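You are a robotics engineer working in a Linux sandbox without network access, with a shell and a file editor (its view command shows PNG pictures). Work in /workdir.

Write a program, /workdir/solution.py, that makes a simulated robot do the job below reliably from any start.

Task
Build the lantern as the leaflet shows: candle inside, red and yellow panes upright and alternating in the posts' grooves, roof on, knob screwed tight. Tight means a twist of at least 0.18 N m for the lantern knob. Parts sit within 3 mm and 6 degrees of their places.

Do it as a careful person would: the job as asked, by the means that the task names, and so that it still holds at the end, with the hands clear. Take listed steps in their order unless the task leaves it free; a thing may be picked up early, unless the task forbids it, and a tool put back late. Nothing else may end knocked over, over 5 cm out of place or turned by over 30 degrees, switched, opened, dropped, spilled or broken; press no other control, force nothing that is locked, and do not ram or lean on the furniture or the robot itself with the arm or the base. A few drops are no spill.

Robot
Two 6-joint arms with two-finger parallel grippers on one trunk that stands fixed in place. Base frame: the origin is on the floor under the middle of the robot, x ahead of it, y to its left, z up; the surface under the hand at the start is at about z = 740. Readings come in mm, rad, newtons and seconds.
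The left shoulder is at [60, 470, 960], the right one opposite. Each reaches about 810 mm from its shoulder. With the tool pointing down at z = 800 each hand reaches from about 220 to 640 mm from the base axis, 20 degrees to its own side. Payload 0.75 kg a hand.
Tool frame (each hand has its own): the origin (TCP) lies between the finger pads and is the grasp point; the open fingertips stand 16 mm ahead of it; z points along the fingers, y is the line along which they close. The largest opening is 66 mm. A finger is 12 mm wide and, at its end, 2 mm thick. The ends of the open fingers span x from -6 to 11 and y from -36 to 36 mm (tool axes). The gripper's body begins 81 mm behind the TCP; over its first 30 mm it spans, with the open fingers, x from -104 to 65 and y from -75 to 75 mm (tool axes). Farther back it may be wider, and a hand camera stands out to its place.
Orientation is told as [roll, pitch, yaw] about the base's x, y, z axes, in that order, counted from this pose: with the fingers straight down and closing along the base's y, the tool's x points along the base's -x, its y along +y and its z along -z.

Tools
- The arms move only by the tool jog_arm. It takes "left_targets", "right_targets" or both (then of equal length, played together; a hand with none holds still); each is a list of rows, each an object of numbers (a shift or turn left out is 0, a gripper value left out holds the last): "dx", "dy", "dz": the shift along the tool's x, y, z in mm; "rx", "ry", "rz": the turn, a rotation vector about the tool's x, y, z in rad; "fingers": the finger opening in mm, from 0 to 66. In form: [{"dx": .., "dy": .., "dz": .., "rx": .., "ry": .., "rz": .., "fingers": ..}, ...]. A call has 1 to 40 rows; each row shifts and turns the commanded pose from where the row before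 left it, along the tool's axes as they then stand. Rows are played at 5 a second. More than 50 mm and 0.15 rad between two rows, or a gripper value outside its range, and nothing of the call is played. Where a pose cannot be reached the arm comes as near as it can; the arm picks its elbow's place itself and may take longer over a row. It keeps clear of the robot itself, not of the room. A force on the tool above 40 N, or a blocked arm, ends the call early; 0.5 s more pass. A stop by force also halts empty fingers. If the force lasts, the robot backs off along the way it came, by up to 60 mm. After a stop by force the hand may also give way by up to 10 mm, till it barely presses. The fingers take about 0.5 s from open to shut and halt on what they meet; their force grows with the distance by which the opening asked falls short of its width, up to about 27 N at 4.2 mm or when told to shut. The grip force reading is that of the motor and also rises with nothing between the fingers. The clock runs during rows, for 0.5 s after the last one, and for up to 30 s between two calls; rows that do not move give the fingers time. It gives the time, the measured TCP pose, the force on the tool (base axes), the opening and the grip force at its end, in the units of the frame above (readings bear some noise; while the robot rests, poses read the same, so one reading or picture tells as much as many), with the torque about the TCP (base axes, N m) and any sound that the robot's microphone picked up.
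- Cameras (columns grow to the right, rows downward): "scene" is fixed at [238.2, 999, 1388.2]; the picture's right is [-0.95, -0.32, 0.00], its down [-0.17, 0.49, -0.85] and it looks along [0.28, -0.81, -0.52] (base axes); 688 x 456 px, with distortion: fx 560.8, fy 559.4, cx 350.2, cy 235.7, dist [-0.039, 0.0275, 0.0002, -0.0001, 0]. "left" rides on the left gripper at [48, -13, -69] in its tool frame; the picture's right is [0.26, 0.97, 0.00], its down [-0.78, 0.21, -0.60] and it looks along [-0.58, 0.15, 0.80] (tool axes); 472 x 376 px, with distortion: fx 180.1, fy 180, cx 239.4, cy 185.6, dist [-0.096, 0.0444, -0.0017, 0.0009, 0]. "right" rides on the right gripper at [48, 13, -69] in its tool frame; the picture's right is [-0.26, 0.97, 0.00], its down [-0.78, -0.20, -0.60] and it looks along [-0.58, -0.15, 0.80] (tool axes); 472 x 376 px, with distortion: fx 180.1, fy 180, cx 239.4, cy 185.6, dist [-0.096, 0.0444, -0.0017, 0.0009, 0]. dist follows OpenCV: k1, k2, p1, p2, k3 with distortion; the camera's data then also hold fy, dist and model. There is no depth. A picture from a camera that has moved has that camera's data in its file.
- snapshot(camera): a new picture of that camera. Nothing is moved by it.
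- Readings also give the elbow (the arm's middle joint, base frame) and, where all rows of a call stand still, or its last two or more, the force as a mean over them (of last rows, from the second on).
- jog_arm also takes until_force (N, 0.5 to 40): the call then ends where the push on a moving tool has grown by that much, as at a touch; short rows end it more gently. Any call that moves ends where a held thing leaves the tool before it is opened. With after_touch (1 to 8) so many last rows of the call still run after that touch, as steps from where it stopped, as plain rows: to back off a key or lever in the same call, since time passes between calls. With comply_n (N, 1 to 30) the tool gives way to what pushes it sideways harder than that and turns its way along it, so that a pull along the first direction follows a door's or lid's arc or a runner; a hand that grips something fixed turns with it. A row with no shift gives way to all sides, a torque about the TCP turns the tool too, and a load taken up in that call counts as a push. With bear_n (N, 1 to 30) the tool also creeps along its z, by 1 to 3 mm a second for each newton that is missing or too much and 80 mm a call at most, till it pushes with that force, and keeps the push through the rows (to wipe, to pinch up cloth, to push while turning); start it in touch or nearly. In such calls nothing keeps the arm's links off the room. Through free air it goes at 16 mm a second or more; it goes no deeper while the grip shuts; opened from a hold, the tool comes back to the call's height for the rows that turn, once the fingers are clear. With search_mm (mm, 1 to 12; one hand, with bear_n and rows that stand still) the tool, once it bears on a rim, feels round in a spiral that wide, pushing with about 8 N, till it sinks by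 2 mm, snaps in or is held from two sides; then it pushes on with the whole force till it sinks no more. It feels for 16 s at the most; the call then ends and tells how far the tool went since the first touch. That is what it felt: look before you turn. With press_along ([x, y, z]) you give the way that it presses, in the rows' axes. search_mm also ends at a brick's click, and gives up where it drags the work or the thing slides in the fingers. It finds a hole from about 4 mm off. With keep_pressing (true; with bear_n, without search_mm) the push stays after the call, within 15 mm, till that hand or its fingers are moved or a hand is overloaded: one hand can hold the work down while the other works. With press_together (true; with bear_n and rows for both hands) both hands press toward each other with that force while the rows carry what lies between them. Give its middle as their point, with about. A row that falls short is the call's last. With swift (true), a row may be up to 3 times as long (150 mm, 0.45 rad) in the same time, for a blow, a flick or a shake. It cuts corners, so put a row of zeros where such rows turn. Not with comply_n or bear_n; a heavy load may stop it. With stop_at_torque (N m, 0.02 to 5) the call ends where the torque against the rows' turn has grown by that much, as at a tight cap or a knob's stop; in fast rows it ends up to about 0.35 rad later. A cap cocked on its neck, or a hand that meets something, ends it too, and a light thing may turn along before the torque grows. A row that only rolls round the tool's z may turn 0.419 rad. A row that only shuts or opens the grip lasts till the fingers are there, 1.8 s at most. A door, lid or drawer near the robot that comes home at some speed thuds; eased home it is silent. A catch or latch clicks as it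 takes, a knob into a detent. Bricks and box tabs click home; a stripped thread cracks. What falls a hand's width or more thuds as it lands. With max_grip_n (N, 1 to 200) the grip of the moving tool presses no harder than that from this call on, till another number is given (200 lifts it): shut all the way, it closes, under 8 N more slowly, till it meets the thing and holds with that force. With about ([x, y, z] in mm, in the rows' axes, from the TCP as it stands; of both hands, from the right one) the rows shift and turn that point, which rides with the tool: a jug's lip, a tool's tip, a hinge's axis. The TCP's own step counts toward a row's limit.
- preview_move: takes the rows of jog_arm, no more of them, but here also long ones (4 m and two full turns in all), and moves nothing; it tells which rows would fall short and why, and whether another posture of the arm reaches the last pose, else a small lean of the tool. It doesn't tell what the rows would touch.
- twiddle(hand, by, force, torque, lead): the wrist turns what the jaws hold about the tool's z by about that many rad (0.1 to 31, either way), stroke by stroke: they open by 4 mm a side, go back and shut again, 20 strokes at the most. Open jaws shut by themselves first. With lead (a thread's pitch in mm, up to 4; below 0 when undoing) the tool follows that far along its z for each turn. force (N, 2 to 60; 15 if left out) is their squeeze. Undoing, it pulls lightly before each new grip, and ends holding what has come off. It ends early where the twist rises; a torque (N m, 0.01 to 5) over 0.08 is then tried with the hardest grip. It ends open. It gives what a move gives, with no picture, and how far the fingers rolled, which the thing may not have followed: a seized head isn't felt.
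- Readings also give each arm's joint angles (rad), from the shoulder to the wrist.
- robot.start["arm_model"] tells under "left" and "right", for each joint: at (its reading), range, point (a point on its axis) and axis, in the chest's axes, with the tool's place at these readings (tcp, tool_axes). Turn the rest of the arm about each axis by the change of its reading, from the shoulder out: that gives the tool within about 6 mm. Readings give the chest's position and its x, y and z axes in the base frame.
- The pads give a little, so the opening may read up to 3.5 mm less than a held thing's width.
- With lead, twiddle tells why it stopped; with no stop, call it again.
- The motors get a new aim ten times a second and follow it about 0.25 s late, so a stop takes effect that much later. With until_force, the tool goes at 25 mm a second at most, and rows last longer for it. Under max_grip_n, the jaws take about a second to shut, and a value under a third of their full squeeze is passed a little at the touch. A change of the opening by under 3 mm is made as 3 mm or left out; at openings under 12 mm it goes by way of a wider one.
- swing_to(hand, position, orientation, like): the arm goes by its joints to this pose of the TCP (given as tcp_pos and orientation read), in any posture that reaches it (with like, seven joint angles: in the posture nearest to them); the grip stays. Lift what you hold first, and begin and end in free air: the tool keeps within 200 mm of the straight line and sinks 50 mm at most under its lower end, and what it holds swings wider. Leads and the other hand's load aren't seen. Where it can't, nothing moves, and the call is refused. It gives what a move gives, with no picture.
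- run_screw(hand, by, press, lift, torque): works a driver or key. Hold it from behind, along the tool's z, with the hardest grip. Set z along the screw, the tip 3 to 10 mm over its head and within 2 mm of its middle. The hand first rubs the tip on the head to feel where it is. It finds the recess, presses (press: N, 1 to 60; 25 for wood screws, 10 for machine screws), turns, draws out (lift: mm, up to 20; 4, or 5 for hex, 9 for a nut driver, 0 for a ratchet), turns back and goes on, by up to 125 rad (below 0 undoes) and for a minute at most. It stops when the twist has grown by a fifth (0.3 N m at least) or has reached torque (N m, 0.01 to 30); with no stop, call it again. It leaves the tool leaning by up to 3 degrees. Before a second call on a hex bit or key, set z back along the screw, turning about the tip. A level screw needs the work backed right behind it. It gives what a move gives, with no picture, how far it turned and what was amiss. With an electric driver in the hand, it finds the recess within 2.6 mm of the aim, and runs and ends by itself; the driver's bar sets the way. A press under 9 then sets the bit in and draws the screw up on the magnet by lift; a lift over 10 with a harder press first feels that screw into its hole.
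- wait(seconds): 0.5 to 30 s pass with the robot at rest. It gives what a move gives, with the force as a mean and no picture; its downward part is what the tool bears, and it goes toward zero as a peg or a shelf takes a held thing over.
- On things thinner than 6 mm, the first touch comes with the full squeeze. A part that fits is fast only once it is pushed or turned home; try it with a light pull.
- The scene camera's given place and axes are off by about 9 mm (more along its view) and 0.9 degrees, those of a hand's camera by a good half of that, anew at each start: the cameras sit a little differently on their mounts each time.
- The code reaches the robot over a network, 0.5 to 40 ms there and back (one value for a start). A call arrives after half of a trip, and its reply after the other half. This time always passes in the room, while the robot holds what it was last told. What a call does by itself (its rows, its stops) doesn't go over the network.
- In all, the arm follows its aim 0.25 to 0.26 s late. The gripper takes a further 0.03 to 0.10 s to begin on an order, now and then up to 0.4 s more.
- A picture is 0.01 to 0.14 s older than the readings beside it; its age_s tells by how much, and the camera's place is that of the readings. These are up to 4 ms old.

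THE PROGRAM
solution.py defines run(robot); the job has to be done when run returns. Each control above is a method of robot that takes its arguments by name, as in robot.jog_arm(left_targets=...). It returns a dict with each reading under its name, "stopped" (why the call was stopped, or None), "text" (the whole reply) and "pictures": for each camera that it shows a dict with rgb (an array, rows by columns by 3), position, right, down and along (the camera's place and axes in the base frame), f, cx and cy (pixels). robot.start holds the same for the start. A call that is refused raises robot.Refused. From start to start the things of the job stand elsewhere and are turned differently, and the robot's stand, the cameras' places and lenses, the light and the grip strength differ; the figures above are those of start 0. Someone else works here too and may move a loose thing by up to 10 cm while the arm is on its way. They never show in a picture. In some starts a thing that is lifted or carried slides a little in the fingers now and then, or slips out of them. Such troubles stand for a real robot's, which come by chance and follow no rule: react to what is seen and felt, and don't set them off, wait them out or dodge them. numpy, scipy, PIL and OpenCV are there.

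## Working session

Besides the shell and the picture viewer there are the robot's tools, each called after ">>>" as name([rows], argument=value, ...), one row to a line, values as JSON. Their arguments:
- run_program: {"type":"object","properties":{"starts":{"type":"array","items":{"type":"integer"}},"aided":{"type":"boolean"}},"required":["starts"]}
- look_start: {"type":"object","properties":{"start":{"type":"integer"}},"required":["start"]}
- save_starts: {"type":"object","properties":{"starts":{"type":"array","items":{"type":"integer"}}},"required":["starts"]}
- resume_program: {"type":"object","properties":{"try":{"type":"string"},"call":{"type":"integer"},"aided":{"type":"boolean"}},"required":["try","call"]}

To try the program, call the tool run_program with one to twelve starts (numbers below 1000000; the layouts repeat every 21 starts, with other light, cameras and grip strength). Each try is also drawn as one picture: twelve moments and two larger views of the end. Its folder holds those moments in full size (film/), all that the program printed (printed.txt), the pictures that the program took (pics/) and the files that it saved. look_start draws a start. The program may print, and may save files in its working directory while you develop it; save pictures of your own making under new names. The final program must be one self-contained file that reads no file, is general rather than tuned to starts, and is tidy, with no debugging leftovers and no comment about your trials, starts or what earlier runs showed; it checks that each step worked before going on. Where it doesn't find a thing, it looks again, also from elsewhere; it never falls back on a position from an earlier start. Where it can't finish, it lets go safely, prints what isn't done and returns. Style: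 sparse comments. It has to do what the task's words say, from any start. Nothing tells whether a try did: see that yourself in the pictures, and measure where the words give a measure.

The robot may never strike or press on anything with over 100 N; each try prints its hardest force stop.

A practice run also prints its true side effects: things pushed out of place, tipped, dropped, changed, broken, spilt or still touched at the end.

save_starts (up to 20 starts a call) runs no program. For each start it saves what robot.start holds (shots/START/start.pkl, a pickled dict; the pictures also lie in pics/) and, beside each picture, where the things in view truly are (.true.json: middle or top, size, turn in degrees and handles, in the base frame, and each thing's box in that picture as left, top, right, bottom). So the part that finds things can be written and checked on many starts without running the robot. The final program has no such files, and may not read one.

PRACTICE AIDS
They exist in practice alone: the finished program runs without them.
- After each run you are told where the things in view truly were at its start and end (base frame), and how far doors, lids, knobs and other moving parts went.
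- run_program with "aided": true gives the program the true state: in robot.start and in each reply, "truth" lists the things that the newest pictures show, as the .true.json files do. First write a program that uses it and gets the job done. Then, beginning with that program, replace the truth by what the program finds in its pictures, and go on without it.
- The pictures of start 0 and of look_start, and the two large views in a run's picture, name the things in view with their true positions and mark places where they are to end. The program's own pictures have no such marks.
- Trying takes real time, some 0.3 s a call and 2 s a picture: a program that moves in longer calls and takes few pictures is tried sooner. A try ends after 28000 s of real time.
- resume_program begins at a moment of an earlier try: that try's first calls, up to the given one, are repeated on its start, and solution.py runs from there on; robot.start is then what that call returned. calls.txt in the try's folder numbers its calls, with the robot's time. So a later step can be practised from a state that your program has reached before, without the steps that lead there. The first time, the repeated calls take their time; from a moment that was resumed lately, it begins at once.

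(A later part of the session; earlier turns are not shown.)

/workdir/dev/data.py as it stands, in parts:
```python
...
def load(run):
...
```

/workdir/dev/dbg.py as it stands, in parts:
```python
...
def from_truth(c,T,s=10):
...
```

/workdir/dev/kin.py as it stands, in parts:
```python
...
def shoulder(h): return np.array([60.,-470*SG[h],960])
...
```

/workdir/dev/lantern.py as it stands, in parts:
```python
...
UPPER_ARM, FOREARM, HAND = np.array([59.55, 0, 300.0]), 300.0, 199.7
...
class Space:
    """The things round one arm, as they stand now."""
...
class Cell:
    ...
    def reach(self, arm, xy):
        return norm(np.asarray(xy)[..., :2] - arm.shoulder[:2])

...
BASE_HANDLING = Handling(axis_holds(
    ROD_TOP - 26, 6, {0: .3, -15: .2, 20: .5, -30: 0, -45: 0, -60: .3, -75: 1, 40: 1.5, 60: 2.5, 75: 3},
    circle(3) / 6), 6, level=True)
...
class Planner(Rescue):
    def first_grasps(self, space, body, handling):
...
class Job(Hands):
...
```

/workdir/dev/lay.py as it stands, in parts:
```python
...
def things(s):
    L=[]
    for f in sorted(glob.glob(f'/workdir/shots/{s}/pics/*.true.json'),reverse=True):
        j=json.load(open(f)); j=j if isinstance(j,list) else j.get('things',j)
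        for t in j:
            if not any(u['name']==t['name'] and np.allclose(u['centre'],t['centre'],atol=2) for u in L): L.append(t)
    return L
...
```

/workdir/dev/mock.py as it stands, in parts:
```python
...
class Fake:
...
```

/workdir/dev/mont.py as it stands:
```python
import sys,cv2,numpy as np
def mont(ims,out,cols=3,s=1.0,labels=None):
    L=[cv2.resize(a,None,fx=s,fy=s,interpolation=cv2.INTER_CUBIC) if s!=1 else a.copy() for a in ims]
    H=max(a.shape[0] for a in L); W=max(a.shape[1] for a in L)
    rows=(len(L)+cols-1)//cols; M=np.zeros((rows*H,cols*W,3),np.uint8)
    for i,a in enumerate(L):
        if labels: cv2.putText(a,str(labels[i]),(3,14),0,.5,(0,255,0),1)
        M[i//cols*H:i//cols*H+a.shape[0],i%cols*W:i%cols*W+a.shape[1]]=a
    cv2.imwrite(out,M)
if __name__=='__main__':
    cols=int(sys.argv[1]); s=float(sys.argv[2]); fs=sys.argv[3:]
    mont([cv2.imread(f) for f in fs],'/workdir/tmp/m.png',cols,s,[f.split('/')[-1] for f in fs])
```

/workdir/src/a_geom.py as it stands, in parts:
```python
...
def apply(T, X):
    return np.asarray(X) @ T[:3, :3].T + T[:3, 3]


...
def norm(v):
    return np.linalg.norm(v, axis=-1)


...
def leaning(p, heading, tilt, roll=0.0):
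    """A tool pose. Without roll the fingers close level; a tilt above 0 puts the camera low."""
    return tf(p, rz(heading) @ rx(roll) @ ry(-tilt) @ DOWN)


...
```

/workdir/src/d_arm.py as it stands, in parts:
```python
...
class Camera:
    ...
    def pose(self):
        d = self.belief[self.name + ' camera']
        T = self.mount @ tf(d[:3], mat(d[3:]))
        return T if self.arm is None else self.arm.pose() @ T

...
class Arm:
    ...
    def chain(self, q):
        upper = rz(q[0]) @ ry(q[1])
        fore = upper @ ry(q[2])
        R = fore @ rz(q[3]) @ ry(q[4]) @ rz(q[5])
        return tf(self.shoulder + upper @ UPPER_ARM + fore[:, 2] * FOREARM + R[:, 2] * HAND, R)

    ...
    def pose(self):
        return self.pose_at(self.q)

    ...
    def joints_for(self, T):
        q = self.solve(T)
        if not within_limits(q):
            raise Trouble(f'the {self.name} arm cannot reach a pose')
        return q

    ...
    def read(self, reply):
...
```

```bash
cd /workdir && cat src/i_job.py
```

```text
# ---------------------------------------------------------------- the job

ROOF_SEAT = 132.0
KNOB_SEAT = ROOF_SEAT + ROOF_HEIGHT
THREAD = 5.5
TIGHT = .18


def post_seat(k):
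    return turn(rz(k * SIXTH)) @ tf((POST_RING, 0, DECK))


def pane_seat(k):
    return turn(rz((k + .5) * SIXTH)) @ tf((POST_RING * np.cos(SIXTH / 2), 0, DECK), rz(np.pi / 2))


SEATS = [lift(DECK), *map(post_seat, range(6)), *map(pane_seat, range(6)), lift(ROOF_SEAT)]
DONE = Plan(0, None, [])
PANE_TOOLS = np.array([[[[lift(h) @ pane_seat(k) @ flip @ hold.pose for h in (0, POST_TOP + 25)]
                         for hold in PANE_TOP_HOLDS] for flip in turns(2)] for k in range(6)])


class Job(Hands):
    site, arranged, tight = None, False, False

    def handling(self, body):
        return {self.base: BASE_HANDLING, self.roof: ROOF_HANDLING, self.candle: CANDLE_HANDLING,
                self.knob: KNOB_HANDLING}.get(body, POST_HANDLING if body in self.posts else PANE_HANDLING)

    def bring_within_reach(self):
        for body in self.held_parts():
            holder, seat = body.home
            return self.let_go(body.holder) if holder else self.set_down(body.holder, seat, self.handling(body).level)
        for body in (self.candle, *self.posts, *self.panes, self.knob):
            if body.holder is None and body.tumbled:
                return self.drag(body)
        raise Trouble('a part is out of reach')

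    def shift(self, plan):
        if plan is None:
            return self.bring_within_reach()
        self.set_down(self.fetch(plan), plan.target, plan.body is self.base)

    def fit(self, plan, entry):
        if plan is None:
            return self.bring_within_reach()
        seat = inv(self.base.pose()) @ plan.target
        self.insert(self.fetch(plan), seat, entry)

    # Where things go on the table

    def site_cost(self, T):
        """How hard the left arm finds the work on a base that stands at T."""
        cost = strain(self.left.solve(T @ PANE_TOOLS.reshape(-1, 4, 4))).reshape(PANE_TOOLS.shape[:4]).max(3)
        cost = (cost + [hold.cost for hold in PANE_TOP_HOLDS]).min((1, 2))
        return cost.max() + cost.mean()

    def sites(self):
        """Free places for the base within easy reach of the left arm, as (cost, pose)."""
        (x0, y0), (x1, y1) = self.span
        S = grid(np.arange(x0 + 52, x1 - 100, 10), np.arange(y0 + 100, y1 + 58, 10), circle(6) / 6)
        S = S[(self.reach(self.left, S) < 560) & (self.reach(self.left, S) > 300)]
        corners = ring(100, 6)
        rim = np.linspace(corners, np.roll(corners, 1, 0), 5, endpoint=False).reshape(-1, 2) @ [1, 1j]
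        rims = (S[:, :2] @ [1, 1j])[:, None] + rim * np.exp(1j * S[:, 2:])
        small = [b for b in (self.candle, self.knob) if b.holder is None]
        room = self.floor_gaps(np.stack([rims.real, rims.imag], -1), [self.base, *small]).min(1)
        room = np.minimum(room, self.floor_gaps(S[:, :2], [self.base, *small]))
        cost = ((np.maximum(36 - room, 0) / 16) ** 2 + norm(S[:, :2] - self.base.pose()[:2, 3]) / 150
                + np.maximum(x0 + 80 - S[:, 0], 0) / 30 + np.maximum(S[:, 1] + 60 - y1, 0) / 60
                + sum(2.5 * (norm(S[:, :2] - b.middle()[:2]) < 135) for b in small))
        chosen = []
        for cost, k in sorted((cost[k] + self.site_cost(flat(*S[k])), k) for k in np.flatnonzero(room > 11)):
            if cost < np.inf and len(chosen) < 16 and all(norm(S[k, :2] - T[:2, 3]) > 25 for _, T in chosen):
                chosen.append((cost, flat(*S[k])))
        return chosen

    def spots(self, body):
        """Free places for a thing that is in the way, better the more room they have."""
        (x0, y0), (x1, y1) = self.span
        size = 100 if body is self.base else 22
        S = grid(np.arange(x0 + size * .6 + 15, x1 - size, 30), np.arange(y0 + size, y1 - size, 30))
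        room = self.floor_gaps(S, [body]) - size
        if body is not self.base:
            room = np.minimum(room, norm(S - (self.base.pose() if self.site is None else self.site)[:2, 3]) - 100 - size)
        reach = self.reach(self.left, S) if body is self.base else np.minimum(*(self.reach(a, S) for a in self.arms))
        cost = ((np.maximum((40 if body is self.base else 100) - room, 0) / 45) ** 2 + np.maximum(reach - 500, 0) / 45
                + np.maximum(380 - reach, 0) / 45 + norm(S - body.middle()[:2]) / 400)
        chosen = []
        for k in np.argsort(cost):
            if room[k] > 20 and len(chosen) < 12 and all(norm(S[k] - xy) > 50 for _, xy in chosen):
                chosen.append((cost[k], S[k]))
        return chosen

    def set_aside(self, body, onward=None, limit=np.inf):
        """A plan to move a thing to a free spot, if given one from which onward() finds a plan within the limit."""
        options, handling = [], self.handling(body)
        for cost, xy in self.spots(body):
            targets = [flat(*xy, 0) @ handling.spins]
            if body is self.knob:
                targets += [flat(*xy, yaw) @ lying(KNOB) @ handling.spins for yaw in circle(8)]
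            options += [(cost, group) for group in targets]
        best = None
        for _ in range(14):
            if not options:
                break
            targets = np.concatenate([group for _, group in options])
            plan = self.choose([body], handling, targets, costs=np.repeat([c for c, _ in options], len(handling.spins)))
            if plan is None or plan.cost + 3 > limit or onward is None:
                return best if onward else plan
            with self.supposing({body: (None, plan.target)}):
                rest = onward()
            if rest and plan.cost + rest.cost < limit:
                best, limit = plan, plan.cost + rest.cost - 1
            options = [(c, group) for c, group in options if np.abs(group - plan.target).max((1, 2)).min() > 1e-6]
        return best

    def mount(self, body, plan_for, entry):
        """Fits a thing, or first moves it to where that is easier."""
        plan = plan_for()
        detour = self.set_aside(body, plan_for, plan.cost - 1 if plan else np.inf) if (
            plan is None or plan.cost > 11) else None
        if detour:
            return self.shift(detour)
        self.fit(plan, entry)

    # The steps

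    def graspable(self, body, site=None, built=False):
        """Whether a hand can get at the candle or the knob, with the bare base or the lantern at a site."""
        places = {}
        if site is not None:
            margin = unit(body.middle() - site[:3, 3]) * [1, 1, 0] * (20 if built else 5)
            places[self.base] = None, tf(margin) @ site
        if built:
            places.update({part: (self.base, seat) for part, seat in zip([self.candle, *self.posts, *self.panes, self.roof], SEATS)})
        with self.supposing(places):
            return any(plan for arm in self.arms
                       for plan in self.first_grasps(Space(self, arm, alone=True), body, self.handling(body)))

    def hindered(self, body, site):
        moving = norm(site - self.base.pose()).max() > 0
        return (moving and norm(body.middle()[:2] - site[:2, 3]) < 135
                or not self.graspable(body, site, built=body is self.knob))

    def arrange(self):
        """Moves one thing so that the base comes within easy reach and the lantern will not bar a hand's way."""
        here, best = self.base.pose(), (np.inf,)
        small = {body: self.graspable(body) for body in (self.candle, self.knob) if body.holder is None}
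        for cost, site in sorted([(self.site_cost(here) - (1.5 if self.site is None else 6), here), *self.sites()], key=first):
            if cost < best[0]:
                hindered = [body for body in small if self.hindered(body, site)]
                cost += sum(2.5 if small[body] else 4 if self.graspable(body, site) else 30 for body in hindered)
                best = min(best, (cost, site, hindered), key=first)
        if best[0] == np.inf:
            raise Trouble('there is no room for the base within reach')
        cost, self.site, hindered = best
        print('site', self.site[:2, 3].round(), f'cost {cost:.1f} now {self.site_cost(here):.1f}', [b.name for b in hindered])  #dev
        for body in hindered:
            if small[body]:
                return self.shift(self.set_aside(body, lambda: None if self.hindered(body, self.site) else DONE))
        for body in hindered:
            if not self.graspable(body, self.site):
                return self.shift(self.set_aside(self.base, lambda: DONE if self.graspable(body) else None))
        if self.site is not here:
            return self.shift(self.choose([self.base], BASE_HANDLING, self.site @ turns(6)) or self.set_aside(self.base))
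        self.arranged = True

    def candle_plan(self):
        return self.choose([self.candle], CANDLE_HANDLING, self.base.pose() @ lift(DECK) @ turns(48), ROD_TOP - DECK)

    def mount_candle(self):
        self.mount(self.candle, self.candle_plan, ROD_TOP - DECK)

    def loose(self, parts):
        return [part for part in parts if part.holder is not self.base]

    def due(self, parts):
        """The parts to choose from: one that is in a hand comes first, then those that have strayed."""
        return ([p for p in parts if p.holder in self.arms] or [p for p in parts if p.holder is None and self.graspable(p)]
                or self.loose(parts))

    def free_seats(self, parts, seat):
        taken = [p.seat[:3, 3] for p in parts if p.holder is self.base]
        return [k for k in range(6) if all(norm(seat(k)[:3, 3] - p) > 20 for p in taken)]

    def mount_post(self):
        seats = sorted((self.base.pose() @ post_seat(k) for k in self.free_seats(self.posts, post_seat)),
                       key=lambda T: -self.reach(self.left, T[:3, 3]))
        plan = self.choose(self.due(self.posts), POST_HANDLING, seats, TENON, 5 * np.arange(len(seats)))
        if plan and plan.body.tumbled:
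            return self.find_front(self.fetch(plan))
        self.fit(plan, TENON)

    def pane_plan(self, shape, parity):
        seats = [self.base.pose() @ pane_seat(k) @ flip for k in self.free_seats(self.panes, pane_seat)
                 if k % 2 == parity for flip in turns(2)]
        return self.choose([p for p in self.due(self.panes) if p.shape is shape], PANE_HANDLING, seats, POST_TOP)

    def mount_pane(self):
        self.fit(cheapest([self.pane_plan(PANES[RED], 0), self.pane_plan(PANES[YELLOW], 1)]), POST_TOP)

    def mount_roof(self):
        seats = self.base.pose() @ lift(ROOF_SEAT) @ turns(6)
        self.fit(self.choose([self.roof], ROOF_HANDLING, seats, 66), ROD_TOP - ROOF_SEAT - 6)

    def knob_plan(self):
        return self.choose([self.knob], KNOB_HANDLING, self.base.pose() @ lift(KNOB_SEAT + THREAD) @ turns(12), 10)

    def mount_knob(self):
        self.mount(self.knob, self.knob_plan, ROD_TOP - KNOB_SEAT - THREAD)

    def grip_knob(self, arm, roll):
        """Takes the knob on the rod anew with the wrist at a roll; returns the torque of the wrist's own friction."""
        knob, hold = self.knob, KNOB_HANDLING.holds[0]
        self.moved(arm, arm.roll(roll - .12 - arm.q[5], .41) or arm.roll(.12, .05))
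        friction = arm.torque()
        knob.put(self.base, lift(knob.local()[2, 3]), [.1, .1, 1.5, .003, .003, 0])
        self.sight(arm, knob)
        G = knob.pose() @ turn(rz(yaw_of(inv(knob.pose()) @ arm.pose() @ inv(hold.pose)))) @ hold.pose
        if norm(twist(arm.pose(), G)[:3]) > 4:
            self.move(arm, G, step=9)
        arm.settle(G, PINCH, 1.2, 3, 1.2)
        arm.grip(0)
        if not hold.fits(arm.opening):
            raise Trouble('the fingers did not close on the knob')
        self.move(arm, lift(-2.5) @ arm.pose(), learn=0)
        return friction

    def tighten(self):
        hold = KNOB_HANDLING.holds[0]
        ways = taking(self.knob.pose() @ turns(24) @ hold.pose)
        options = [(cost + norm(twist(arm.pose(), ways[k, 2])) / 100, arm, ways[k, 2]) for arm in self.arms
                   for cost, k in Space(self, arm, alone=True).ranked(ways, 40)]
        if not options:
            raise Trouble('the knob is out of reach')
        _, arm, G = min(options, key=first)
        self.park(self.other(arm))
        if norm(twist(arm.pose(), G)[:3]) > 45:
            self.go(arm, G @ lift(-35), 42)
        snug, frictions, heights = False, [], []
        for _ in range(14):
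            arm.grip(42)
            frictions.append(self.grip_knob(arm, 0 if snug else -2.65))
            heights.append(self.knob.local()[2, 3] - KNOB_SEAT)
            print(f'   knob h={heights[-1]:.1f} friction={frictions[-1]} snug={snug} t={arm.reply["time"]:.0f}')  #dev
            run_down = heights[-1] < max(.6 * THREAD, max(heights) - .6 * THREAD)
            if snug and run_down and self.nip_up(arm) - np.median(frictions) > TIGHT + .02:
                self.tight = True
                return self.withdraw(arm, 45)
            snug = arm.roll(2.7 - arm.q[5], .2, stop_at_torque=.12) is not None
        raise Trouble('the knob does not come tight')

    def nip_up(self, arm):
        """Turns on until the fingers have slid over a few ridges of the knob; returns the torque that they reached."""
        torques = []
        for _ in range(20):
            self.moved(arm, arm.roll(.04, .02))
            torques.append(arm.torque())
        print('   torques', np.round(torques, 2), arm.reply[arm.name + '_grip_force'])  #dev
        return np.mean(sorted(torques)[-3:])

    def undone(self):
        groups = {'candle': [self.candle], 'posts': self.posts, 'panes': self.panes, 'roof': [self.roof], 'knob': [self.knob]}
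        return [name for name, parts in groups.items() if self.loose(parts)] + ['tightening'] * (not self.tight)

    def held_parts(self):
        return [body for body in self.bodies if body.holder in self.arms]

    def next_step(self):
        if not self.arranged and self.loose(self.panes) and self.held_parts() in ([], [self.base]):
            return self.arrange
        return {'candle': self.mount_candle, 'posts': self.mount_post, 'panes': self.mount_pane, 'roof': self.mount_roof,
                'knob': self.mount_knob, 'tightening': self.tighten}[self.undone()[0]]

    def recover(self):
        """Frees the empty hands, and finds what has slipped from them or been moved."""
        reply = self.robot.wait(seconds=1)
        for arm in self.arms:
            arm.read(reply)
            body = self.held(arm)
            if body and not body.grasp.hold.fits(arm.opening):
                holder, seat = body.home
                fell_back = holder is not None and norm((holder.pose() @ seat - body.pose())[:3, 3]) < 30
                body.put(*(body.home if fell_back else (None, tf((*body.middle()[:2], TABLE_Z)))))
                body.missing = True
            elif body:
                body.missing = False
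        for arm in self.arms:
            if self.held(arm) is None and Route(Space(self, arm), arm.opening, ()).room(arm.q) < 8:
                self.withdraw(arm, 45)
        for body in self.bodies:
            if body.missing:
                if not (body.holder and self.confirm(body)):
                    self.arranged, body.tumbled = False, True
                    (self.find_fallen if body in self.posts + self.panes else self.find)(body)
                self.stand_back()

    def let_go(self, arm):
        """Puts whatever the hand holds down on the table as it is."""
        body, space = self.held(arm), Space(self, arm, alone=True)
        X = self.bulk(body, np.eye(4))
        for _, xy in [*self.spots(body), (0, X.mean(0)[:2])]:
            G = tf((*(xy - X.mean(0)[:2]), TABLE_Z + 1 - X[:, 2].min())) @ arm.pose()
            if strain(arm.solve(G)) < np.inf and space.room(G, hand_balls(arm.opening)) > 0:
                self.go(arm, lift(30) @ G, level=self.handling(body).level)
                self.move(arm, G, step=6)
                body.put(None, body.pose())
                return self.withdraw(arm)

    def build(self):
        failures, sound = Counter(), True
        while self.undone():
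            try:
                if not sound:
                    self.recover()
                self.plan, sound = None, True
                self.watch()
                self.next_step()()
            except (*SETBACKS, self.robot.Refused) as trouble:
                tb(self, trouble)  #dev
                stage, sound = sum(body.holder is self.base for body in self.bodies), False
                failures[stage] += 1
                if failures[stage] > (8 if stage else 20) or failures.total() > 45:
                    raise
                for grasp in self.plan.grasps if self.plan else ():
                    self.mishaps[grasp.arm, grasp.hold] += 1.5


def run(robot):
    job = Job(robot)
    try:
        job.survey()
        job.build()
    except (*SETBACKS, robot.Refused) as trouble:
        print(f'Not done: {", ".join(job.undone())}; {trouble}.')
    for arm in job.arms:
        with suppress(*SETBACKS, robot.Refused):
            if job.held(arm):
                job.let_go(arm)
    job.stand_back()
```

```bash
cd /workdir && cat dev/mock.py && cat dev/brief.sh && cat dev/probe.py && cat dev/ed.py && cat dev/build.py
```

```text
import os; os.environ['OMP_NUM_THREADS']=os.environ['OPENBLAS_NUM_THREADS']='1'
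from dbg import *; import lay,sys,io,contextlib,traceback
class Fake:
    Refused=Exception
    def __init__(s,st): s.start=st
rows=[0]
def follow(a,path,fingers=None,**k):
    a.q=np.array(path[-1]); rows[0]+=len(path)+3
    if fingers is not None: a.opening=fingers
def grip(a,o): a.opening=o if o else a.want; rows[0]+=6
Arm.follow=follow; Arm.grip=grip; Arm.settle=lambda *a,**k:True
LN.st=LN.sp=lambda *a:None
tk=Job.take
def take(c,b,p,*a,**k): p.arm.want=p.hold.width; return tk(c,b,p,*a,**k)
Job.take=take; Job.look=Job.sight=lambda *a,**k:[]
def roll(a,x,step,**k): a.q=a.q+[0,0,0,0,0,x]; return 'torque' if k else None
Arm.roll=roll; Arm.torque=lambda a:.3+a.q[5]*9; Job.watch=lambda c:None
gk=Job.grip_knob
def grip_knob(c,a,r): a.want=28; c.knob.put(c.base,lift(KNOB_SEAT)); return gk(c,a,r)
Job.grip_knob=grip_knob
def one(s,jit=0):
    c=Job(Fake(pickle.load(open(f'/workdir/shots/{s}/start.pkl','rb')))); from_truth(c,lay.things(s)); rows[0]=0
    for a in c.arms: a.q=a.joints_for(leaning((330,a.side*520,1050),0,0))
    out=io.StringIO(); t0=time.time(); res='ok'
    with contextlib.redirect_stdout(out):
        try:
            for n in range(30):
                if not c.undone(): break
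                step=c.next_step()
                step()
            else: res='LOOP'
        except Trouble as e: res=f'FAIL {step.__name__} {e} @'+'/'.join(f'{f.name}' for f in traceback.extract_tb(e.__traceback__)[2:]).replace('take/take','take')
    L=out.getvalue().splitlines()
    def short(l):
        w=l.replace('[',' ').replace(']',' ').split()
        if w[0]!='fetch': return l if w[0]=='site' else ''
        n=w[1]; cost,ch=w[-5:-3]
        if (n=='post' and float(cost)<3) or (n=='pane' and float(cost)<7) or (n=='roof' and float(cost)<2): return ''
        return f"{n}:{cost}/{ch}"+(f"@{w[-3]}{w[-2]}" if float(w[-1])<760 and n!='base' else '')
    print(s,res,f'cpu{time.time()-t0:.0f} move{rows[0]/5:.0f}s |',' '.join(filter(None,map(short,L))),flush=True)
if __name__=='__main__':
    from multiprocessing import Pool
    S=[int(a) for a in sys.argv[1:]] or range(20)
    with Pool(2) as p: p.map(one,S,1)
#!/bin/bash
# brief.sh RUN : events of a run
grep -n "SABOTAGE\|TROUBLE\|STOP\|REACH\|^site\|fetch \(base\|candle\|knob\|roof\)\|confirm\|torques\|Not done" /workdir/runs/$1/out.txt | sed 's/stopped in row/row/; s/the force on the tool passed.*/force/; s/the torque grew.*/torque/; s/is not where it was/lost/' | cut -c1-${2:-130} | awk -v m=${3:-16} 'NR<=m'
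import os; os.environ['OMP_NUM_THREADS']=os.environ['OPENBLAS_NUM_THREADS']='1'
import sys,shutil; sys.path.insert(0,'/workdir/dev')
from dbg import *
def run(robot):
    shutil.copy('/workdir/dev/lantern.py','lantern.py')
    rec=Rec(robot); hook(rec,True); dumps(rec); out=sys.stdout; sys.stdout=open('out.txt','w',buffering=1); t0=time.process_time()
    from scen import SCEN; from sab import sabotage; S=SCEN.get(int(os.getcwd().split('start')[-1]))
    if S: sabotage(rec,**S)
    try: LN.run(rec)
    finally:
        rec.save(); print(f'END n={rec.n} t={rec.log[-1][2].get("time")} cpu={time.process_time()-t0:.0f}'); sys.stdout=out
        print(''.join(l[:110].rstrip()+'\n' for l in [l for l in open('out.txt') if l.startswith(('  TROUBLE','Not done','END'))][-4:]))
def sub(f,a,b):
    f='/workdir/src/'+f.removesuffix('.py')+'.py' if '/' not in f else f
    s=open(f).read(); assert s.count(a)==1,(f,s.count(a),a); open(f,'w').write(s.replace(a,b))
import glob,re,sys
def build(final=False):
    s='\n\n'.join(open(f).read() for f in sorted(glob.glob('/workdir/src/*.py')))
    if final: s=''.join(l for l in s.splitlines(True) if not l.rstrip().endswith('#dev'))
    return s
if __name__=='__main__':
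    open('/workdir/dev/lantern.py','w').write(build())
    if 'final' in sys.argv: open('/workdir/solution.py','w').write(build(True))
```

```bash
cd /workdir && for r in runs/037_start*; do echo == $r; grep -n -E "^site|fetch base|TROUBLE|Trouble|stopped" $r/out.txt | cut -c1-170 | head -14; done; cat src/a_geom.py | sed -n 1,110p
```

```text
== runs/037_start40
9:site [465. 172.] cost 0.4 now 1.9 []
223:   STOP 482 jog_arm stopped in row 3 (left hand): the torque grew by the amount asked; the commanded pose is now the measured one
== runs/037_start48
9:site [471. 606.] cost 5.2 now inf []
10:fetch base 0.6 l-45 [471. 606. 740.]
16:   STOP 45 jog_arm stopped in row 5 (left hand): the force on the tool passed its limit at 40 N (the readings are from after the stop); the commanded pose is now the m
17:  TROUBLE 45 the left arm was stopped: stopped in row 5 (left hand): the force on the tool passed its limit at 40 N (the readings are from after the stop); the command
20:site [471. 606.] cost 5.1 now inf []
21:fetch base 0.3 l-45 [471. 606. 740.]
22:   STOP 49 jog_arm stopped in row 5 (left hand): the force on the tool passed its limit at 40 N (the readings are from after the stop); the commanded pose is now the m
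23:  TROUBLE 49 the left arm was stopped: stopped in row 5 (left hand): the force on the tool passed its limit at 40 N (the readings are from after the stop); the command
26:site [471. 606.] cost 5.0 now inf []
27:fetch base 0.3 l-45 [471. 606. 740.]
28:   STOP 53 jog_arm stopped in row 5 (left hand): the force on the tool passed its limit at 40 N (the readings are from after the stop); the commanded pose is now the m
29:  TROUBLE 53 the left arm was stopped: stopped in row 5 (left hand): the force on the tool passed its limit at 40 N (the readings are from after the stop); the command
32:site [471. 606.] cost 5.0 now inf []
33:fetch base 0.3 l-45 [471. 606. 740.]
== runs/037_start49
9:site [371. 126.] cost 3.8 now inf []
10:fetch base 1.7 r40 [371. 126. 740.]
13:  TROUBLE 37 the base is not where it was @arrange/shift/fetch/take/sight/sight
18:site [371. 126.] cost 4.2 now inf []
19:fetch base 0.9 r-45 [371. 126. 740.]
21:   STOP 53 jog_arm stopped in row 5 (right hand): the force on the tool passed its limit at 40 N (the readings are from after the stop); the commanded pose is now the 
22:  TROUBLE 53 the right arm was stopped: stopped in row 5 (right hand): the force on the tool passed its limit at 40 N (the readings are from after the stop); the comma
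25:site [371. 126.] cost 4.2 now inf []
26:fetch base 0.5 r-45 [371. 126. 740.]
27:   STOP 57 jog_arm stopped in row 5 (right hand): the force on the tool passed its limit at 40 N (the readings are from after the stop); the commanded pose is now the 
28:  TROUBLE 57 the right arm was stopped: stopped in row 5 (right hand): the force on the tool passed its limit at 40 N (the readings are from after the stop); the comma
31:site [371. 126.] cost 4.1 now inf []
32:fetch base 0.5 r-45 [371. 126. 740.]
33:   STOP 61 jog_arm stopped in row 6 (right hand): the force on the tool passed its limit at 40 N (the readings are from after the stop); the commanded pose is now the 
== runs/037_start50
9:site [417. 490.] cost 4.8 now inf []
10:fetch base 0.6 l-45 [417. 490. 740.]
12:   STOP 44 jog_arm stopped in row 5 (left hand): the force on the tool passed its limit at 40 N (the readings are from after the stop); the commanded pose is now the m
13:  TROUBLE 44 the left arm was stopped: stopped in row 5 (left hand): the force on the tool passed its limit at 40 N (the readings are from after the stop); the command
16:site [417. 490.] cost 4.7 now inf []
17:fetch base 0.2 l-45 [417. 490. 740.]
18:   STOP 48 jog_arm stopped in row 8 (left hand): the force on the tool passed its limit at 40 N (the readings are from after the stop); the commanded pose is now the m
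19:  TROUBLE 48 the left arm was stopped: stopped in row 8 (left hand): the force on the tool passed its limit at 40 N (the readings are from after the stop); the command
22:site [417. 490.] cost 4.5 now inf []
23:fetch base 0.2 l-45 [417. 490. 740.]
24:   STOP 52 jog_arm stopped in row 8 (left hand): the force on the tool passed its limit at 40 N (the readings are from after the stop); the commanded pose is now the m
25:  TROUBLE 52 the left arm was stopped: stopped in row 8 (left hand): the force on the tool passed its limit at 40 N (the readings are from after the stop); the command
28:site [417. 490.] cost 4.4 now inf []
29:fetch base 0.2 l-45 [417. 490. 740.]
== runs/037_start54
9:site [458. 191.] cost 2.0 now inf []
10:fetch base 0.7 l-45 [458. 191. 740.]
12:   STOP 45 jog_arm stopped in row 5 (left hand): the force on the tool passed its limit at 40 N (the readings are from after the stop); the commanded pose is now the m
13:  TROUBLE 45 the left arm was stopped: stopped in row 5 (left hand): the force on the tool passed its limit at 40 N (the readings are from after the stop); the command
16:site [458. 191.] cost 1.8 now inf []
17:fetch base 0.3 l-45 [458. 191. 740.]
18:   STOP 49 jog_arm stopped in row 5 (left hand): the force on the tool passed its limit at 40 N (the readings are from after the stop); the commanded pose is now the m
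19:  TROUBLE 49 the left arm was stopped: stopped in row 5 (left hand): the force on the tool passed its limit at 40 N (the readings are from after the stop); the command
22:site [458. 191.] cost 1.7 now inf []
23:fetch base 0.3 l-45 [458. 191. 740.]
24:   STOP 53 jog_arm stopped in row 6 (left hand): the force on the tool passed its limit at 40 N (the readings are from after the stop); the commanded pose is now the m
25:  TROUBLE 53 the left arm was stopped: stopped in row 6 (left hand): the force on the tool passed its limit at 40 N (the readings are from after the stop); the command
28:site [458. 191.] cost 1.6 now inf []
29:fetch base 0.3 l-45 [458. 191. 740.]
== runs/037_start72
9:site [538. 422.] cost 6.8 now inf []
10:fetch base 1.4 l-45 [538. 422. 740.]
12:   STOP 45 jog_arm stopped in row 5 (left hand): the force on the tool passed its limit at 40 N (the readings are from after the stop); the commanded pose is now the m
13:  TROUBLE 45 the left arm was stopped: stopped in row 5 (left hand): the force on the tool passed its limit at 40 N (the readings are from after the stop); the command
16:site [538. 422.] cost 6.6 now inf []
17:fetch base 0.3 l-45 [538. 422. 740.]
18:   STOP 49 jog_arm stopped in row 6 (left hand): the force on the tool passed its limit at 40 N (the readings are from after the stop); the commanded pose is now the m
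19:  TROUBLE 49 the left arm was stopped: stopped in row 6 (left hand): the force on the tool passed its limit at 40 N (the readings are from after the stop); the command
22:site [538. 422.] cost 6.5 now inf []
23:fetch base 0.3 l-45 [538. 422. 740.]
24:   STOP 53 jog_arm stopped in row 6 (left hand): the force on the tool passed its limit at 40 N (the readings are from after the stop); the commanded pose is now the m
25:  TROUBLE 53 the left arm was stopped: stopped in row 6 (left hand): the force on the tool passed its limit at 40 N (the readings are from after the stop); the command
28:site [538. 422.] cost 6.4 now inf []
29:fetch base 0.3 l-45 [538. 422. 740.]
"""Builds the festival lantern: candle, posts, panes, roof, knob. Lengths in mm, angles in rad."""
from collections import Counter
from contextlib import contextmanager, suppress
from functools import lru_cache
from heapq import heappop, heappush
from itertools import islice, product

import cv2
import numpy as np
from scipy.ndimage import map_coordinates
from scipy.spatial import ConvexHull
from scipy.spatial.distance import cdist
from scipy.spatial.transform import Rotation

TABLE_Z = 740.0
SIXTH = np.pi / 3
UP = np.array([0.0, 0.0, 1.0])
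DOWN = np.diag([-1.0, 1.0, -1.0])


class Trouble(Exception):
    """A step did not work."""


class Lost(Trouble):
    def __init__(self, body):
        super().__init__(f'the {body.name} is not where it was')
        body.missing = True


SETBACKS = Trouble, ValueError


# ---------------------------------------------------------------- geometry

def rx(a):
    c, s = np.cos(a), np.sin(a)
    return np.array([[1, 0, 0], [0, c, -s], [0, s, c]])


def ry(a):
    c, s = np.cos(a), np.sin(a)
    return np.array([[c, 0, s], [0, 1, 0], [-s, 0, c]])


def rz(a):
    c, s = np.cos(a), np.sin(a)
    return np.array([[c, -s, 0], [s, c, 0], [0, 0, 1]])


def mat(v):
    return cv2.Rodrigues(np.array(v, float))[0]


def rv(R):
    return Rotation.from_matrix(R).as_rotvec()


def tf(p=(0, 0, 0), R=None):
    T = np.eye(4)
    T[:3, 3] = p
    if R is not None:
        T[:3, :3] = R
    return T


def turn(R):
    return tf(R=R)


def lift(z):
    return tf((0, 0, z))


def inv(T):
    return tf(-T[:3, :3].T @ T[:3, 3], T[:3, :3].T)


def apply(T, X):
    return np.asarray(X) @ T[:3, :3].T + T[:3, 3]


def flat(x, y, yaw, z=TABLE_Z):
    return tf((x, y, z), rz(yaw))


def yaw_of(T):
    return np.arctan2(T[1, 0], T[0, 0])


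def twist(A, B):
    """Shift and turn, in room axes, that take pose A to pose B."""
    S = B[:3, :3] @ A[:3, :3].T
    return np.r_[B[:3, 3] - A[:3, 3], rv(S)]


def between(A, B, t):
    d = twist(A, B) * t
    return tf(A[:3, 3] + d[:3], mat(d[3:]) @ A[:3, :3])


def norm(v):
    return np.linalg.norm(v, axis=-1)


def unit(v):
    v = np.asarray(v, float)
    return v / np.maximum(norm(v), 1e-12)[..., None]
```

```bash
cd /workdir && sed -n 110,140p src/a_geom.py && cat > dev/lev.py <<'EOF'
import os; os.environ['OMP_NUM_THREADS']=os.environ['OPENBLAS_NUM_THREADS']='1'
from mock import *
def lever(a,T):
    return (norm(apply(T,(0,0,-HAND))[:2]-a.shoulder[:2])+.35*norm(T[:2,3]-a.shoulder[:2]))/1.35
def one(s):
    c=Job(Fake(pickle.load(open(f'/workdir/shots/{s}/start.pkl','rb')))); from_truth(c,lay.things(s))
    for a in c.arms: a.q=a.joints_for(leaning((330,a.side*520,1050),0,0))
    o=[]
    for a in c.arms:
        sp=Space(c,a,alone=True); best={}
        for p in c.first_grasps(sp,c.base,BASE_HANDLING):
            g=p.grasps[0]; T=c.base.pose()@g.spin@g.hold.pose
            best[g.hold.tilt]=min(best.get(g.hold.tilt,(999,)),(round(lever(a,T)),round(p.cost,1)))
        if best: o.append(f'{a.name[0]} D{c.reach(a,c.base.pose()[:3,3]):.0f} '+' '.join(f'{t}:{l}/{k}' for t,(l,k) in best.items()))
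    print(s,' | '.join(o),flush=True)
if __name__=='__main__':
    for s in [int(a) for a in sys.argv[1:]] or range(20): one(s)
EOF
cd dev && python3 build.py && python3 lev.py
```

```text
def leaning(p, heading, tilt, roll=0.0):
    """A tool pose. Without roll the fingers close level; a tilt above 0 puts the camera low."""
    return tf(p, rz(heading) @ rx(roll) @ ry(-tilt) @ DOWN)


def lean_of(T):
    heading, roll = np.arctan2(-T[0, 1], T[1, 1]), np.arcsin(np.clip(T[2, 1], -1, 1))
    z = T[:3, 2] @ rz(heading) @ rx(roll)
    return heading, np.arctan2(z[0], -z[2]), roll


def first(pair):
    return pair[0]


def circle(n):
    return np.arange(n) * 2 * np.pi / n


def turns(n):
    return np.array([turn(rz(a)) for a in circle(n)])


def wrap(a, period=2 * np.pi):
    return (a + period / 2) % period - period / 2


def grid(*axes):
    return np.stack(np.meshgrid(*axes, indexing='ij'), -1).reshape(-1, len(axes))

0 l D641 20:590/2.9 -30:564/0.9 -45:534/0.8 -60:511/2.4 -75:498/2.8 40:542/1.7 60:515/4.6 75:499/5.2
1 l D572 -15:533/0.7 20:522/0.5 -30:492/1.4 -45:459/2.9 -60:438/3.9 -75:445/2.4 40:474/2.3 60:439/9.1 75:446/4.7
2 l D565 0:562/4.1 -15:526/0.7 20:515/0.5 -30:485/1.3 -45:452/3.3 -60:431/3.7 -75:438/4.0 40:467/2.4 60:432/9.0 75:439/4.7 | r D575 -15:533/1.4 20:524/0.5 -30:498/0.6 -45:469/1.3 -60:447/2.3 -75:434/3.0 40:476/2.4 60:450/4.7 75:435/5.4
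3 l D614 -15:576/1.9 20:564/0.6 -30:544/0.4 -45:502/1.9 -60:480/4.6 -75:487/2.3 40:517/1.9 60:483/7.0 75:489/4.6
4 l D564 0:561/4.6 -15:523/1.2 20:514/0.5 -30:488/0.5 -45:459/1.3 -60:438/2.1 -75:425/2.7 40:466/2.6 60:441/4.5 75:426/5.4 | r D714 -45:605/1.3 -60:582/2.5 -75:567/3.5 40:616/4.2 60:585/4.5 75:569/5.8
5 l D547 0:543/1.7 -15:507/0.8 20:496/0.5 -30:468/0.8 -45:433/5.2 -60:427/1.6 -75:415/2.5 40:448/2.7 60:418/5.3 75:417/5.0 | r D674 -30:596/2.7 -45:565/0.6 -60:542/2.8 -75:528/3.2 40:576/1.5 60:546/4.9 75:530/5.5
6 l D649 -30:573/0.8 -45:544/0.6 -60:522/2.0 -75:508/2.6 40:550/1.7 60:525/4.2 75:510/4.9
7 r D674 -45:562/1.5 -60:539/5.0 -75:547/2.1 40:577/1.5 60:543/6.9 75:549/4.4
8 l D673 -45:561/1.2 -60:538/5.3 -75:547/2.1 40:576/1.5 60:540/8.2 75:548/4.4 | r D786 -75:636/7.7 75:637/9.6
9 l D710 -45:599/1.2 -60:576/2.9 -75:562/3.7 40:612/3.2 60:579/4.9 75:563/6.0 | r D689 -45:577/1.6 -60:555/4.4 -75:566/2.0 40:592/1.7 60:558/6.3 75:563/4.3
10 l D546 0:542/2.1 -15:504/1.1 20:495/0.5 -30:469/0.5 -45:440/1.4 -60:419/2.1 -75:406/2.8 40:447/2.8 60:422/4.6 75:407/5.6
11 l D582 -15:543/0.8 20:531/0.5 -30:503/1.2 -45:469/3.2 -60:449/3.3 -75:465/2.2 40:484/2.3 60:452/5.7 75:453/4.8 | r D755 -60:617/5.1 -75:608/3.6 60:621/6.1 75:610/5.7
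12 l D677 -45:568/0.7 -60:544/3.1 -75:545/2.2 40:579/1.5 60:548/5.2 75:532/5.7
13 l D639 20:588/2.4 -30:562/0.8 -45:532/0.8 -60:510/2.7 -75:500/2.6 40:540/1.7 60:513/4.5 75:498/5.1 | r D683 -45:571/1.1 -60:548/4.9 -75:556/2.1 40:586/1.6 60:550/8.1 75:557/4.3
14 l D618 -15:576/2.9 20:568/0.7 -30:540/0.9 -45:511/1.1 -60:488/2.6 -75:482/2.5 40:520/1.9 60:491/4.9 75:476/5.3
15 l D515 0:512/0.7 -15:476/0.7 20:465/0.5 -30:436/1.0 -45:405/2.8 -60:382/3.0 -75:399/2.2 40:417/3.1 60:385/5.6 75:389/5.0
16 l D630 20:579/1.3 -30:553/0.8 -45:523/0.9 -60:501/2.3 -75:487/2.7 40:531/1.8 60:504/4.6 75:489/5.1
17 l D537 0:534/0.8 -15:495/1.3 20:486/0.5 -30:460/0.5 -45:431/1.5 -60:409/2.5 -75:399/2.7 40:438/2.9 60:413/4.7 75:398/5.7
18 l D455 0:452/0.7 -15:413/1.5 20:405/0.5 -30:378/0.7 -45:348/2.3 -60:326/2.3 -75:350/2.4 40:357/4.9 60:329/4.8 75:325/5.7 | r D739 -60:607/2.0 -75:593/3.4 60:610/3.9 75:594/5.6
19 l D505 0:502/0.6 -15:467/0.6 20:455/0.5 -30:424/1.5 -45:393/4.3 -60:393/1.3 -75:382/2.4 40:408/3.0 60:396/3.7 75:384/4.8 | r D757 -60:624/2.2 -75:622/2.6 60:622/6.2 75:612/5.6
```

```bash
cd /workdir && cat dev/an.py | head -60; grep -n "class Rec" -A28 dev/dbg.py dev/kin.py | head -80
```

```text
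from rp import *
from dbg import *
from mont import mont
class One:
    Refused=Exception
    def __init__(s,run,n): s.d,s.L=logs(run); s.n=n
    def snapshot(s,camera):
        n=s.n+(s.L[s.n][1]['camera']!=camera); return {'pictures':{camera:picture(s.d,s.L,n)}}
from functools import lru_cache
logs=lru_cache(8)(load_log)
def at(run,n):
    rb=One(run,n); c,(arm,b,k)=undump(f'{rb.d}/ck/s{n}.pkl',rb); c.truth=rb.L[n][2].get('truth'); return c,arm,b,k
def sights(run): return sorted(int(f.split('/s')[-1][:-4]) for f in glob.glob(f'/workdir/runs/{run}/ck/s*.pkl'))
def crop(view,X,size=300,k=None,outl=True,gain=1.0,bodies=None):
    uv=view.project(X); m=(uv.min(0)+uv.max(0))/2; k=k or size/(np.ptp(uv,axis=0).max()+16)
    M=np.array([[k,0,size/2-k*m[0]],[0,k,size/2-k*m[1]]]); im=cv2.warpAffine(view.rgb[...,::-1],M,(size,size),flags=cv2.INTER_CUBIC)
    if gain!=1: im=(255*(im/255.)**(1/gain)).astype('uint8')
    mk=cv2.warpAffine((~view.free).astype('uint8'),M,(size,size)); im[cv2.morphologyEx(mk,cv2.MORPH_GRADIENT,np.ones((2,2)))>0]=(255,120,0)
    for b,E in view.outlines.items() if outl else ():
        if bodies and b not in bodies: continue
        U=view.project(apply(b.pose(),E.X)); miss=np.abs(E.misses(view,b.pose()))
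        for u,w,e in zip(U,E.weight,miss):
            x,y=np.round(M@[*u,1]).astype(int)
            if 0<x<size and 0<y<size: im[y-1:y+1,x-1:x+1]=(0,255,0) if w>0 and e<1 else (255,0,255)
    return im
def terr(c,body):
    """estimate minus truth of the body's middle, frames tied by the base (base axes)"""
    T=c.truth; B=[t for t in T if 'base' in t['name']]; n=body.name.split()[0]; L=[t for t in T if n in t['name'] and 'holder' not in t['name']]
    if not B or not L: return None
    m=body.middle()-c.base.middle(); t=min(L,key=lambda t:norm(np.subtract(t['centre'],B[0]['centre'])-m))
    return m-np.subtract(t['centre'],B[0]['centre'])
def view_at(c,run,n):
    d,L=logs(run); cam=L[n][1]['camera']; c.robot=One(run,n)
    last=[r for k,_,r in L[:n] if k!='snapshot'][-1]
    for a in c.arms: a.read(last)
    c.truth=L[n][2].get('truth')
    return c.look_around([]) if cam=='scene' else c.look(getattr(c,cam),[])
def step(run,k=0):
    ns=sorted(int(f.split('/c')[-1][:-4]) for f in glob.glob(f'/workdir/runs/{run}/ck/c*.pkl')); return undump(f'/workdir/runs/{run}/ck/c{ns[k]}.pkl',One(run,0))[0]
def rect_(v,T,x0,x1,z0,z1,k=3,y=0):
    X=grid(np.arange(z1,z0,-1/k),(y,),np.arange(x0,x1,1/k))[:,::-1]; w=len(np.arange(x0,x1,1/k))
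    return sample(v.rgb[...,::-1].copy(),v.project(apply(T,X)).reshape(-1,w,2))
dev/dbg.py:14:class Rec:
dev/dbg.py-15-    """records all calls"""
dev/dbg.py-16-    def __init__(s,robot): s.robot=robot; s.log=[('start',{},robot.start)]; s.start=robot.start; s.Refused=robot.Refused; s.truth=robot.start.get('truth'); s.n=0
dev/dbg.py-17-    def __getattr__(s,n):
dev/dbg.py-18-        def f(**k):
dev/dbg.py-19-            r=getattr(s.robot,n)(**k); s.n+=1; s.log.append((n,k,{**r,'pictures':{c:{x:y for x,y in p.items() if x!='rgb'} for c,p in (r.get('pictures') or {}).items()}}))
dev/dbg.py-20-            if r.get('truth'): s.truth=r['truth']
dev/dbg.py-21-            if r.get('stopped'): print('   STOP',s.n,n,r['stopped'][:150])
dev/dbg.py-22-            elif 'out of reach' in r.get('text',''): print('   REACH',s.n,r['text'].splitlines()[-1][:150])
dev/dbg.py-23-            return r
dev/dbg.py-24-        return f
dev/dbg.py-25-    def save(s): pickle.dump(s.log,open('log.pkl','wb'))
dev/dbg.py-26-    def true(s,name): return [(t['centre'],t['yaw'],t['tilt']) for t in s.truth if name in t['name']]
dev/dbg.py-27-def hook(rec,quiet=False):
dev/dbg.py-28-    os.makedirs('ov',exist_ok=True); ab=LN.absorb
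dev/dbg.py-29-    def absorb(belief,view,camera,bodies,backdrop):
dev/dbg.py-30-        bodies=list(bodies); ab(belief,view,camera,bodies,backdrop)
dev/dbg.py-31-        for b,E in view.outlines.items(): E.final=view.project(apply(b.pose(),E.X))
dev/dbg.py-32-        if not bodies or 'finger' in bodies[0].name: return
dev/dbg.py-33-        cv2.imwrite(f'ov/{rec.n:04d}_{camera.name}.jpg',draw(view,3),[1,88])
dev/dbg.py-34-        if not quiet: print(f'  [{rec.n} {camera.name}]',' '.join(f"{b.name.replace(' ','')}:{b.fit:.2f}/{b.points}" for b in bodies if b.points))
dev/dbg.py-35-    LN.absorb=absorb
dev/dbg.py-36-def from_truth(c,T,s=10):
dev/dbg.py-37-    def one(n): return [t for t in T if n in t['name']]
dev/dbg.py-38-    sg=[s,s,0,0,0,s/100]
dev/dbg.py-39-    for b,n in ((c.base,'base'),(c.roof,'roof'),(c.candle,'candle')):
dev/dbg.py-40-        t=one(n)[0]; b.put(None,flat(*t['centre'][:2],np.radians(t['yaw'])),sg if n!='candle' else [s,s,0,0,0,0])
dev/dbg.py-41-    t=one('knob')[0]; c.knob.put(None,flat(*t['centre'][:2],np.radians(t['yaw']),754)@turn(ry(np.pi/2))@lift(-20),[0,s,s,.2,0,0])
dev/dbg.py-42-    ts=one('post'); c.post_rack.put(None,flat(*np.mean([t['centre'][:2] for t in ts],0),np.radians(ts[0]['yaw'])),sg)
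--
dev/kin.py:44:class Rec:
dev/kin.py-45-    def __init__(s,robot): s.robot=robot; s.log=[('start',{},robot.start)]; s.start=robot.start; s.last=robot.start; s.cmd={}; s.Refused=robot.Refused
dev/kin.py-46-    def __getattr__(s,n):
dev/kin.py-47-        def f(**k):
dev/kin.py-48-            r=getattr(s.robot,n)(**k); s.log.append((n,k,r,{h:(p.copy(),R.copy()) for h,(p,R) in s.cmd.items()}))
dev/kin.py-49-            if 'time' in r and 'left_tcp_pos' in r: s.last=r
dev/kin.py-50-            return r
dev/kin.py-51-        return f
dev/kin.py-52-    def save(s): pickle.dump(s.log,open('log.pkl','wb'))
dev/kin.py-53-    def swing(s,h,p,R):
dev/kin.py-54-        p=np.array(p,float); q=ik(p,R,h); s.cmd[h]=(p,R)
dev/kin.py-55-        return s.swing_to(hand=h,position=p.tolist(),orientation=to_rpy(R).tolist(),like=[float(x) for x in q7(q,h)])
dev/kin.py-56-    def rows(s,h,p,R=None,step=40,ang=.14,n=None):
dev/kin.py-57-        p0,Ra=s.cmd[h]; p=np.array(p,float); R=Ra if R is None else R
dev/kin.py-58-        v=rv(Ra.T@R); n=n or max(1,int(np.ceil(max(np.linalg.norm(p-p0)/step,np.linalg.norm(v)/ang))))
dev/kin.py-59-        out=[]
dev/kin.py-60-        for i in range(n):
dev/kin.py-61-            d=(Ra@mat(v*i/n)).T@(p-p0)/n
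dev/kin.py-62-            out.append(dict(zip(['dx','dy','dz','rx','ry','rz'],map(float,[*d,*(v/n)]))))
dev/kin.py-63-        s.cmd[h]=(p,R); return out
dev/kin.py-64-    def go(s,h,p,R=None,step=40,ang=.14,n=None,extra=[],**k):
dev/kin.py-65-        return s.jog_arm(**{h+'_targets':s.rows(h,p,R,step,ang,n)+extra},**k)
```

```bash
cd /workdir/dev && cat > bc.py <<'EOF'
import os; os.environ['OMP_NUM_THREADS']=os.environ['OPENBLAS_NUM_THREADS']='1'
from dbg import *; import sys
class Fake:
    Refused=Exception
    def __init__(s,st): s.start=st
for run in sys.argv[1:]:
    L=pickle.load(open(f'/workdir/runs/{run}/log.pkl','rb')); c=Job(Fake(L[0][2])); print('==',run)
    for a in c.arms:
        prev=None;o=[]
        for n,(k,kw,r) in enumerate(L[:160]):
            if k=='snapshot': continue
            a.read(r); T=a.chain(a.q)
            lev=(norm(apply(T,(0,0,-HAND))[:2]-a.shoulder[:2])+.35*norm(T[:2,3]-a.shoulder[:2]))/1.35
            if 1.5<a.opening<9 and k=='jog_arm' and a.name+'_targets' in kw:
                f=np.array(r[a.name+'_wrist_force'])
                o.append(f"{n}:{len(kw[a.name+'_targets'])}r L{lev:.0f} z{T[2,3]:.0f} q{a.q[1]:.2f},{a.q[2]:.2f} F{norm(f):.0f}"+(' STOP' if r['stopped'] else ''))
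        print('\n'.join(' | '.join(o[i:i+4]) for i in range(0,min(len(o),12),4)))
EOF
python3 bc.py 037_start48 037_start49 037_start50 037_start54 037_start72 033_start28 033_start51 032_start29 033_start33 033_start42
```

```text
== 037_start48
43:3r L575 z915 q0.81,0.98 F9 | 44:6r L577 z927 q0.81,0.93 F20 | 45:40r L574 z924 q0.81,0.93 F5 STOP | 49:40r L573 z923 q0.81,0.92 F3 STOP
53:40r L571 z925 q0.80,0.91 F10 STOP | 57:40r L569 z928 q0.80,0.90 F3 STOP | 61:40r L423 z1086 q0.22,1.39 F15 | 62:10r L427 z949 q0.35,1.68 F3
64:11r L441 z921 q0.43,1.63 F8

== 037_start49

51:3r L575 z920 q0.82,0.96 F15 | 52:7r L577 z930 q0.82,0.92 F20 | 53:40r L575 z926 q0.82,0.92 F3 STOP | 57:40r L573 z926 q0.81,0.91 F5 STOP
61:40r L570 z932 q0.80,0.90 F1 STOP | 65:40r L530 z1074 q0.51,0.99 F20 | 66:10r L569 z948 q0.72,1.05 F4 | 68:9r L576 z928 q0.76,1.02 F11
== 037_start50
42:3r L578 z920 q0.80,1.00 F14 | 43:7r L581 z933 q0.80,0.95 F19 | 44:40r L579 z928 q0.80,0.93 F4 STOP | 48:40r L581 z957 q0.80,0.80 F8 STOP
52:40r L578 z987 q0.80,0.68 F4 STOP | 56:40r L574 z990 q0.81,0.65 F4 STOP | 60:40r L570 z998 q0.81,0.61 F5 STOP | 64:40r L392 z1121 q0.15,1.37 F13
65:11r L396 z951 q0.29,1.76 F3 | 67:10r L389 z923 q0.30,1.83 F17

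== 037_start54
43:3r L576 z921 q0.77,1.04 F9 | 44:7r L579 z934 q0.77,0.99 F19 | 45:20r L576 z926 q0.77,1.00 F8 STOP | 49:20r L573 z926 q0.77,0.99 F10 STOP
53:19r L570 z927 q0.76,0.99 F17 STOP | 57:18r L568 z926 q0.75,0.99 F13 STOP | 61:17r L566 z931 q0.74,0.98 F5 STOP | 65:17r L563 z931 q0.74,0.97 F17 STOP
69:17r L472 z949 q0.47,1.48 F16 | 71:10r L474 z923 q0.51,1.51 F7 | 88:3r L478 z922 q0.48,1.45 F3 | 89:6r L479 z948 q0.45,1.40 F13

== 037_start72
43:3r L596 z919 q0.85,0.89 F17 | 44:7r L599 z934 q0.85,0.83 F16 | 45:40r L596 z927 q0.85,0.83 F3 STOP | 49:40r L594 z924 q0.86,0.81 F5 STOP
53:40r L592 z928 q0.85,0.77 F5 STOP | 57:40r L590 z927 q0.85,0.77 F5 STOP | 61:40r L589 z926 q0.85,0.75 F5 STOP | 65:40r L587 z927 q0.86,0.74 F6 STOP
69:40r L585 z927 q0.85,0.73 F6 STOP | 73:40r L582 z931 q0.85,0.70 F7 STOP | 77:40r L580 z931 q0.86,0.69 F18 STOP | 81:40r L578 z932 q0.86,0.68 F7 STOP

== 033_start28

42:3r L576 z926 q0.76,1.02 F9 | 43:7r L578 z940 q0.76,0.95 F11 | 44:40r L575 z984 q0.76,0.76 F4 STOP | 48:40r L571 z972 q0.76,0.75 F3 STOP
88:1r L573 z963 q0.78,0.74 F24 | 89:5r L573 z938 q0.78,0.83 F16
== 033_start51
43:3r L598 z917 q0.87,0.87 F17 | 44:7r L599 z931 q0.87,0.81 F12 | 45:40r L597 z942 q0.87,0.72 F6 STOP | 49:40r L594 z928 q0.88,0.71 F5 STOP
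53:40r L590 z924 q0.88,0.71 F6 STOP | 57:40r L584 z927 q0.86,0.70 F18 STOP | 61:40r L579 z929 q0.85,0.70 F17 STOP | 65:40r L575 z930 q0.84,0.70 F18 STOP
69:40r L569 z931 q0.83,0.72 F3 STOP | 73:40r L565 z938 q0.82,0.70 F16 STOP | 77:40r L488 z1091 q0.49,0.79 F21 | 78:40r L478 z1129 q0.46,0.78 F19

== 032_start29
42:3r L580 z919 q0.80,0.99 F18 | 43:7r L581 z930 q0.80,0.93 F13 | 44:40r L580 z970 q0.80,0.76 F4 STOP | 48:40r L578 z956 q0.81,0.77 F5 STOP
52:40r L573 z947 q0.82,0.75 F8 STOP | 56:40r L412 z1096 q0.20,1.35 F13 | 57:15r L396 z942 q0.30,1.77 F3 | 59:8r L415 z923 q0.39,1.68 F19

== 033_start33
44:3r L575 z918 q0.77,1.05 F4 | 45:7r L577 z929 q0.77,0.99 F13 | 46:28r L573 z929 q0.77,0.95 F20 STOP | 50:19r L473 z931 q0.49,1.49 F16
52:6r L448 z917 q0.41,1.66 F6

== 033_start42
43:3r L564 z928 q0.72,1.02 F12 | 44:7r L565 z949 q0.72,0.95 F12 | 45:40r L518 z1065 q0.58,0.80 F15 | 46:33r L516 z946 q0.65,1.08 F4
48:7r L513 z925 q0.65,1.15 F12
```

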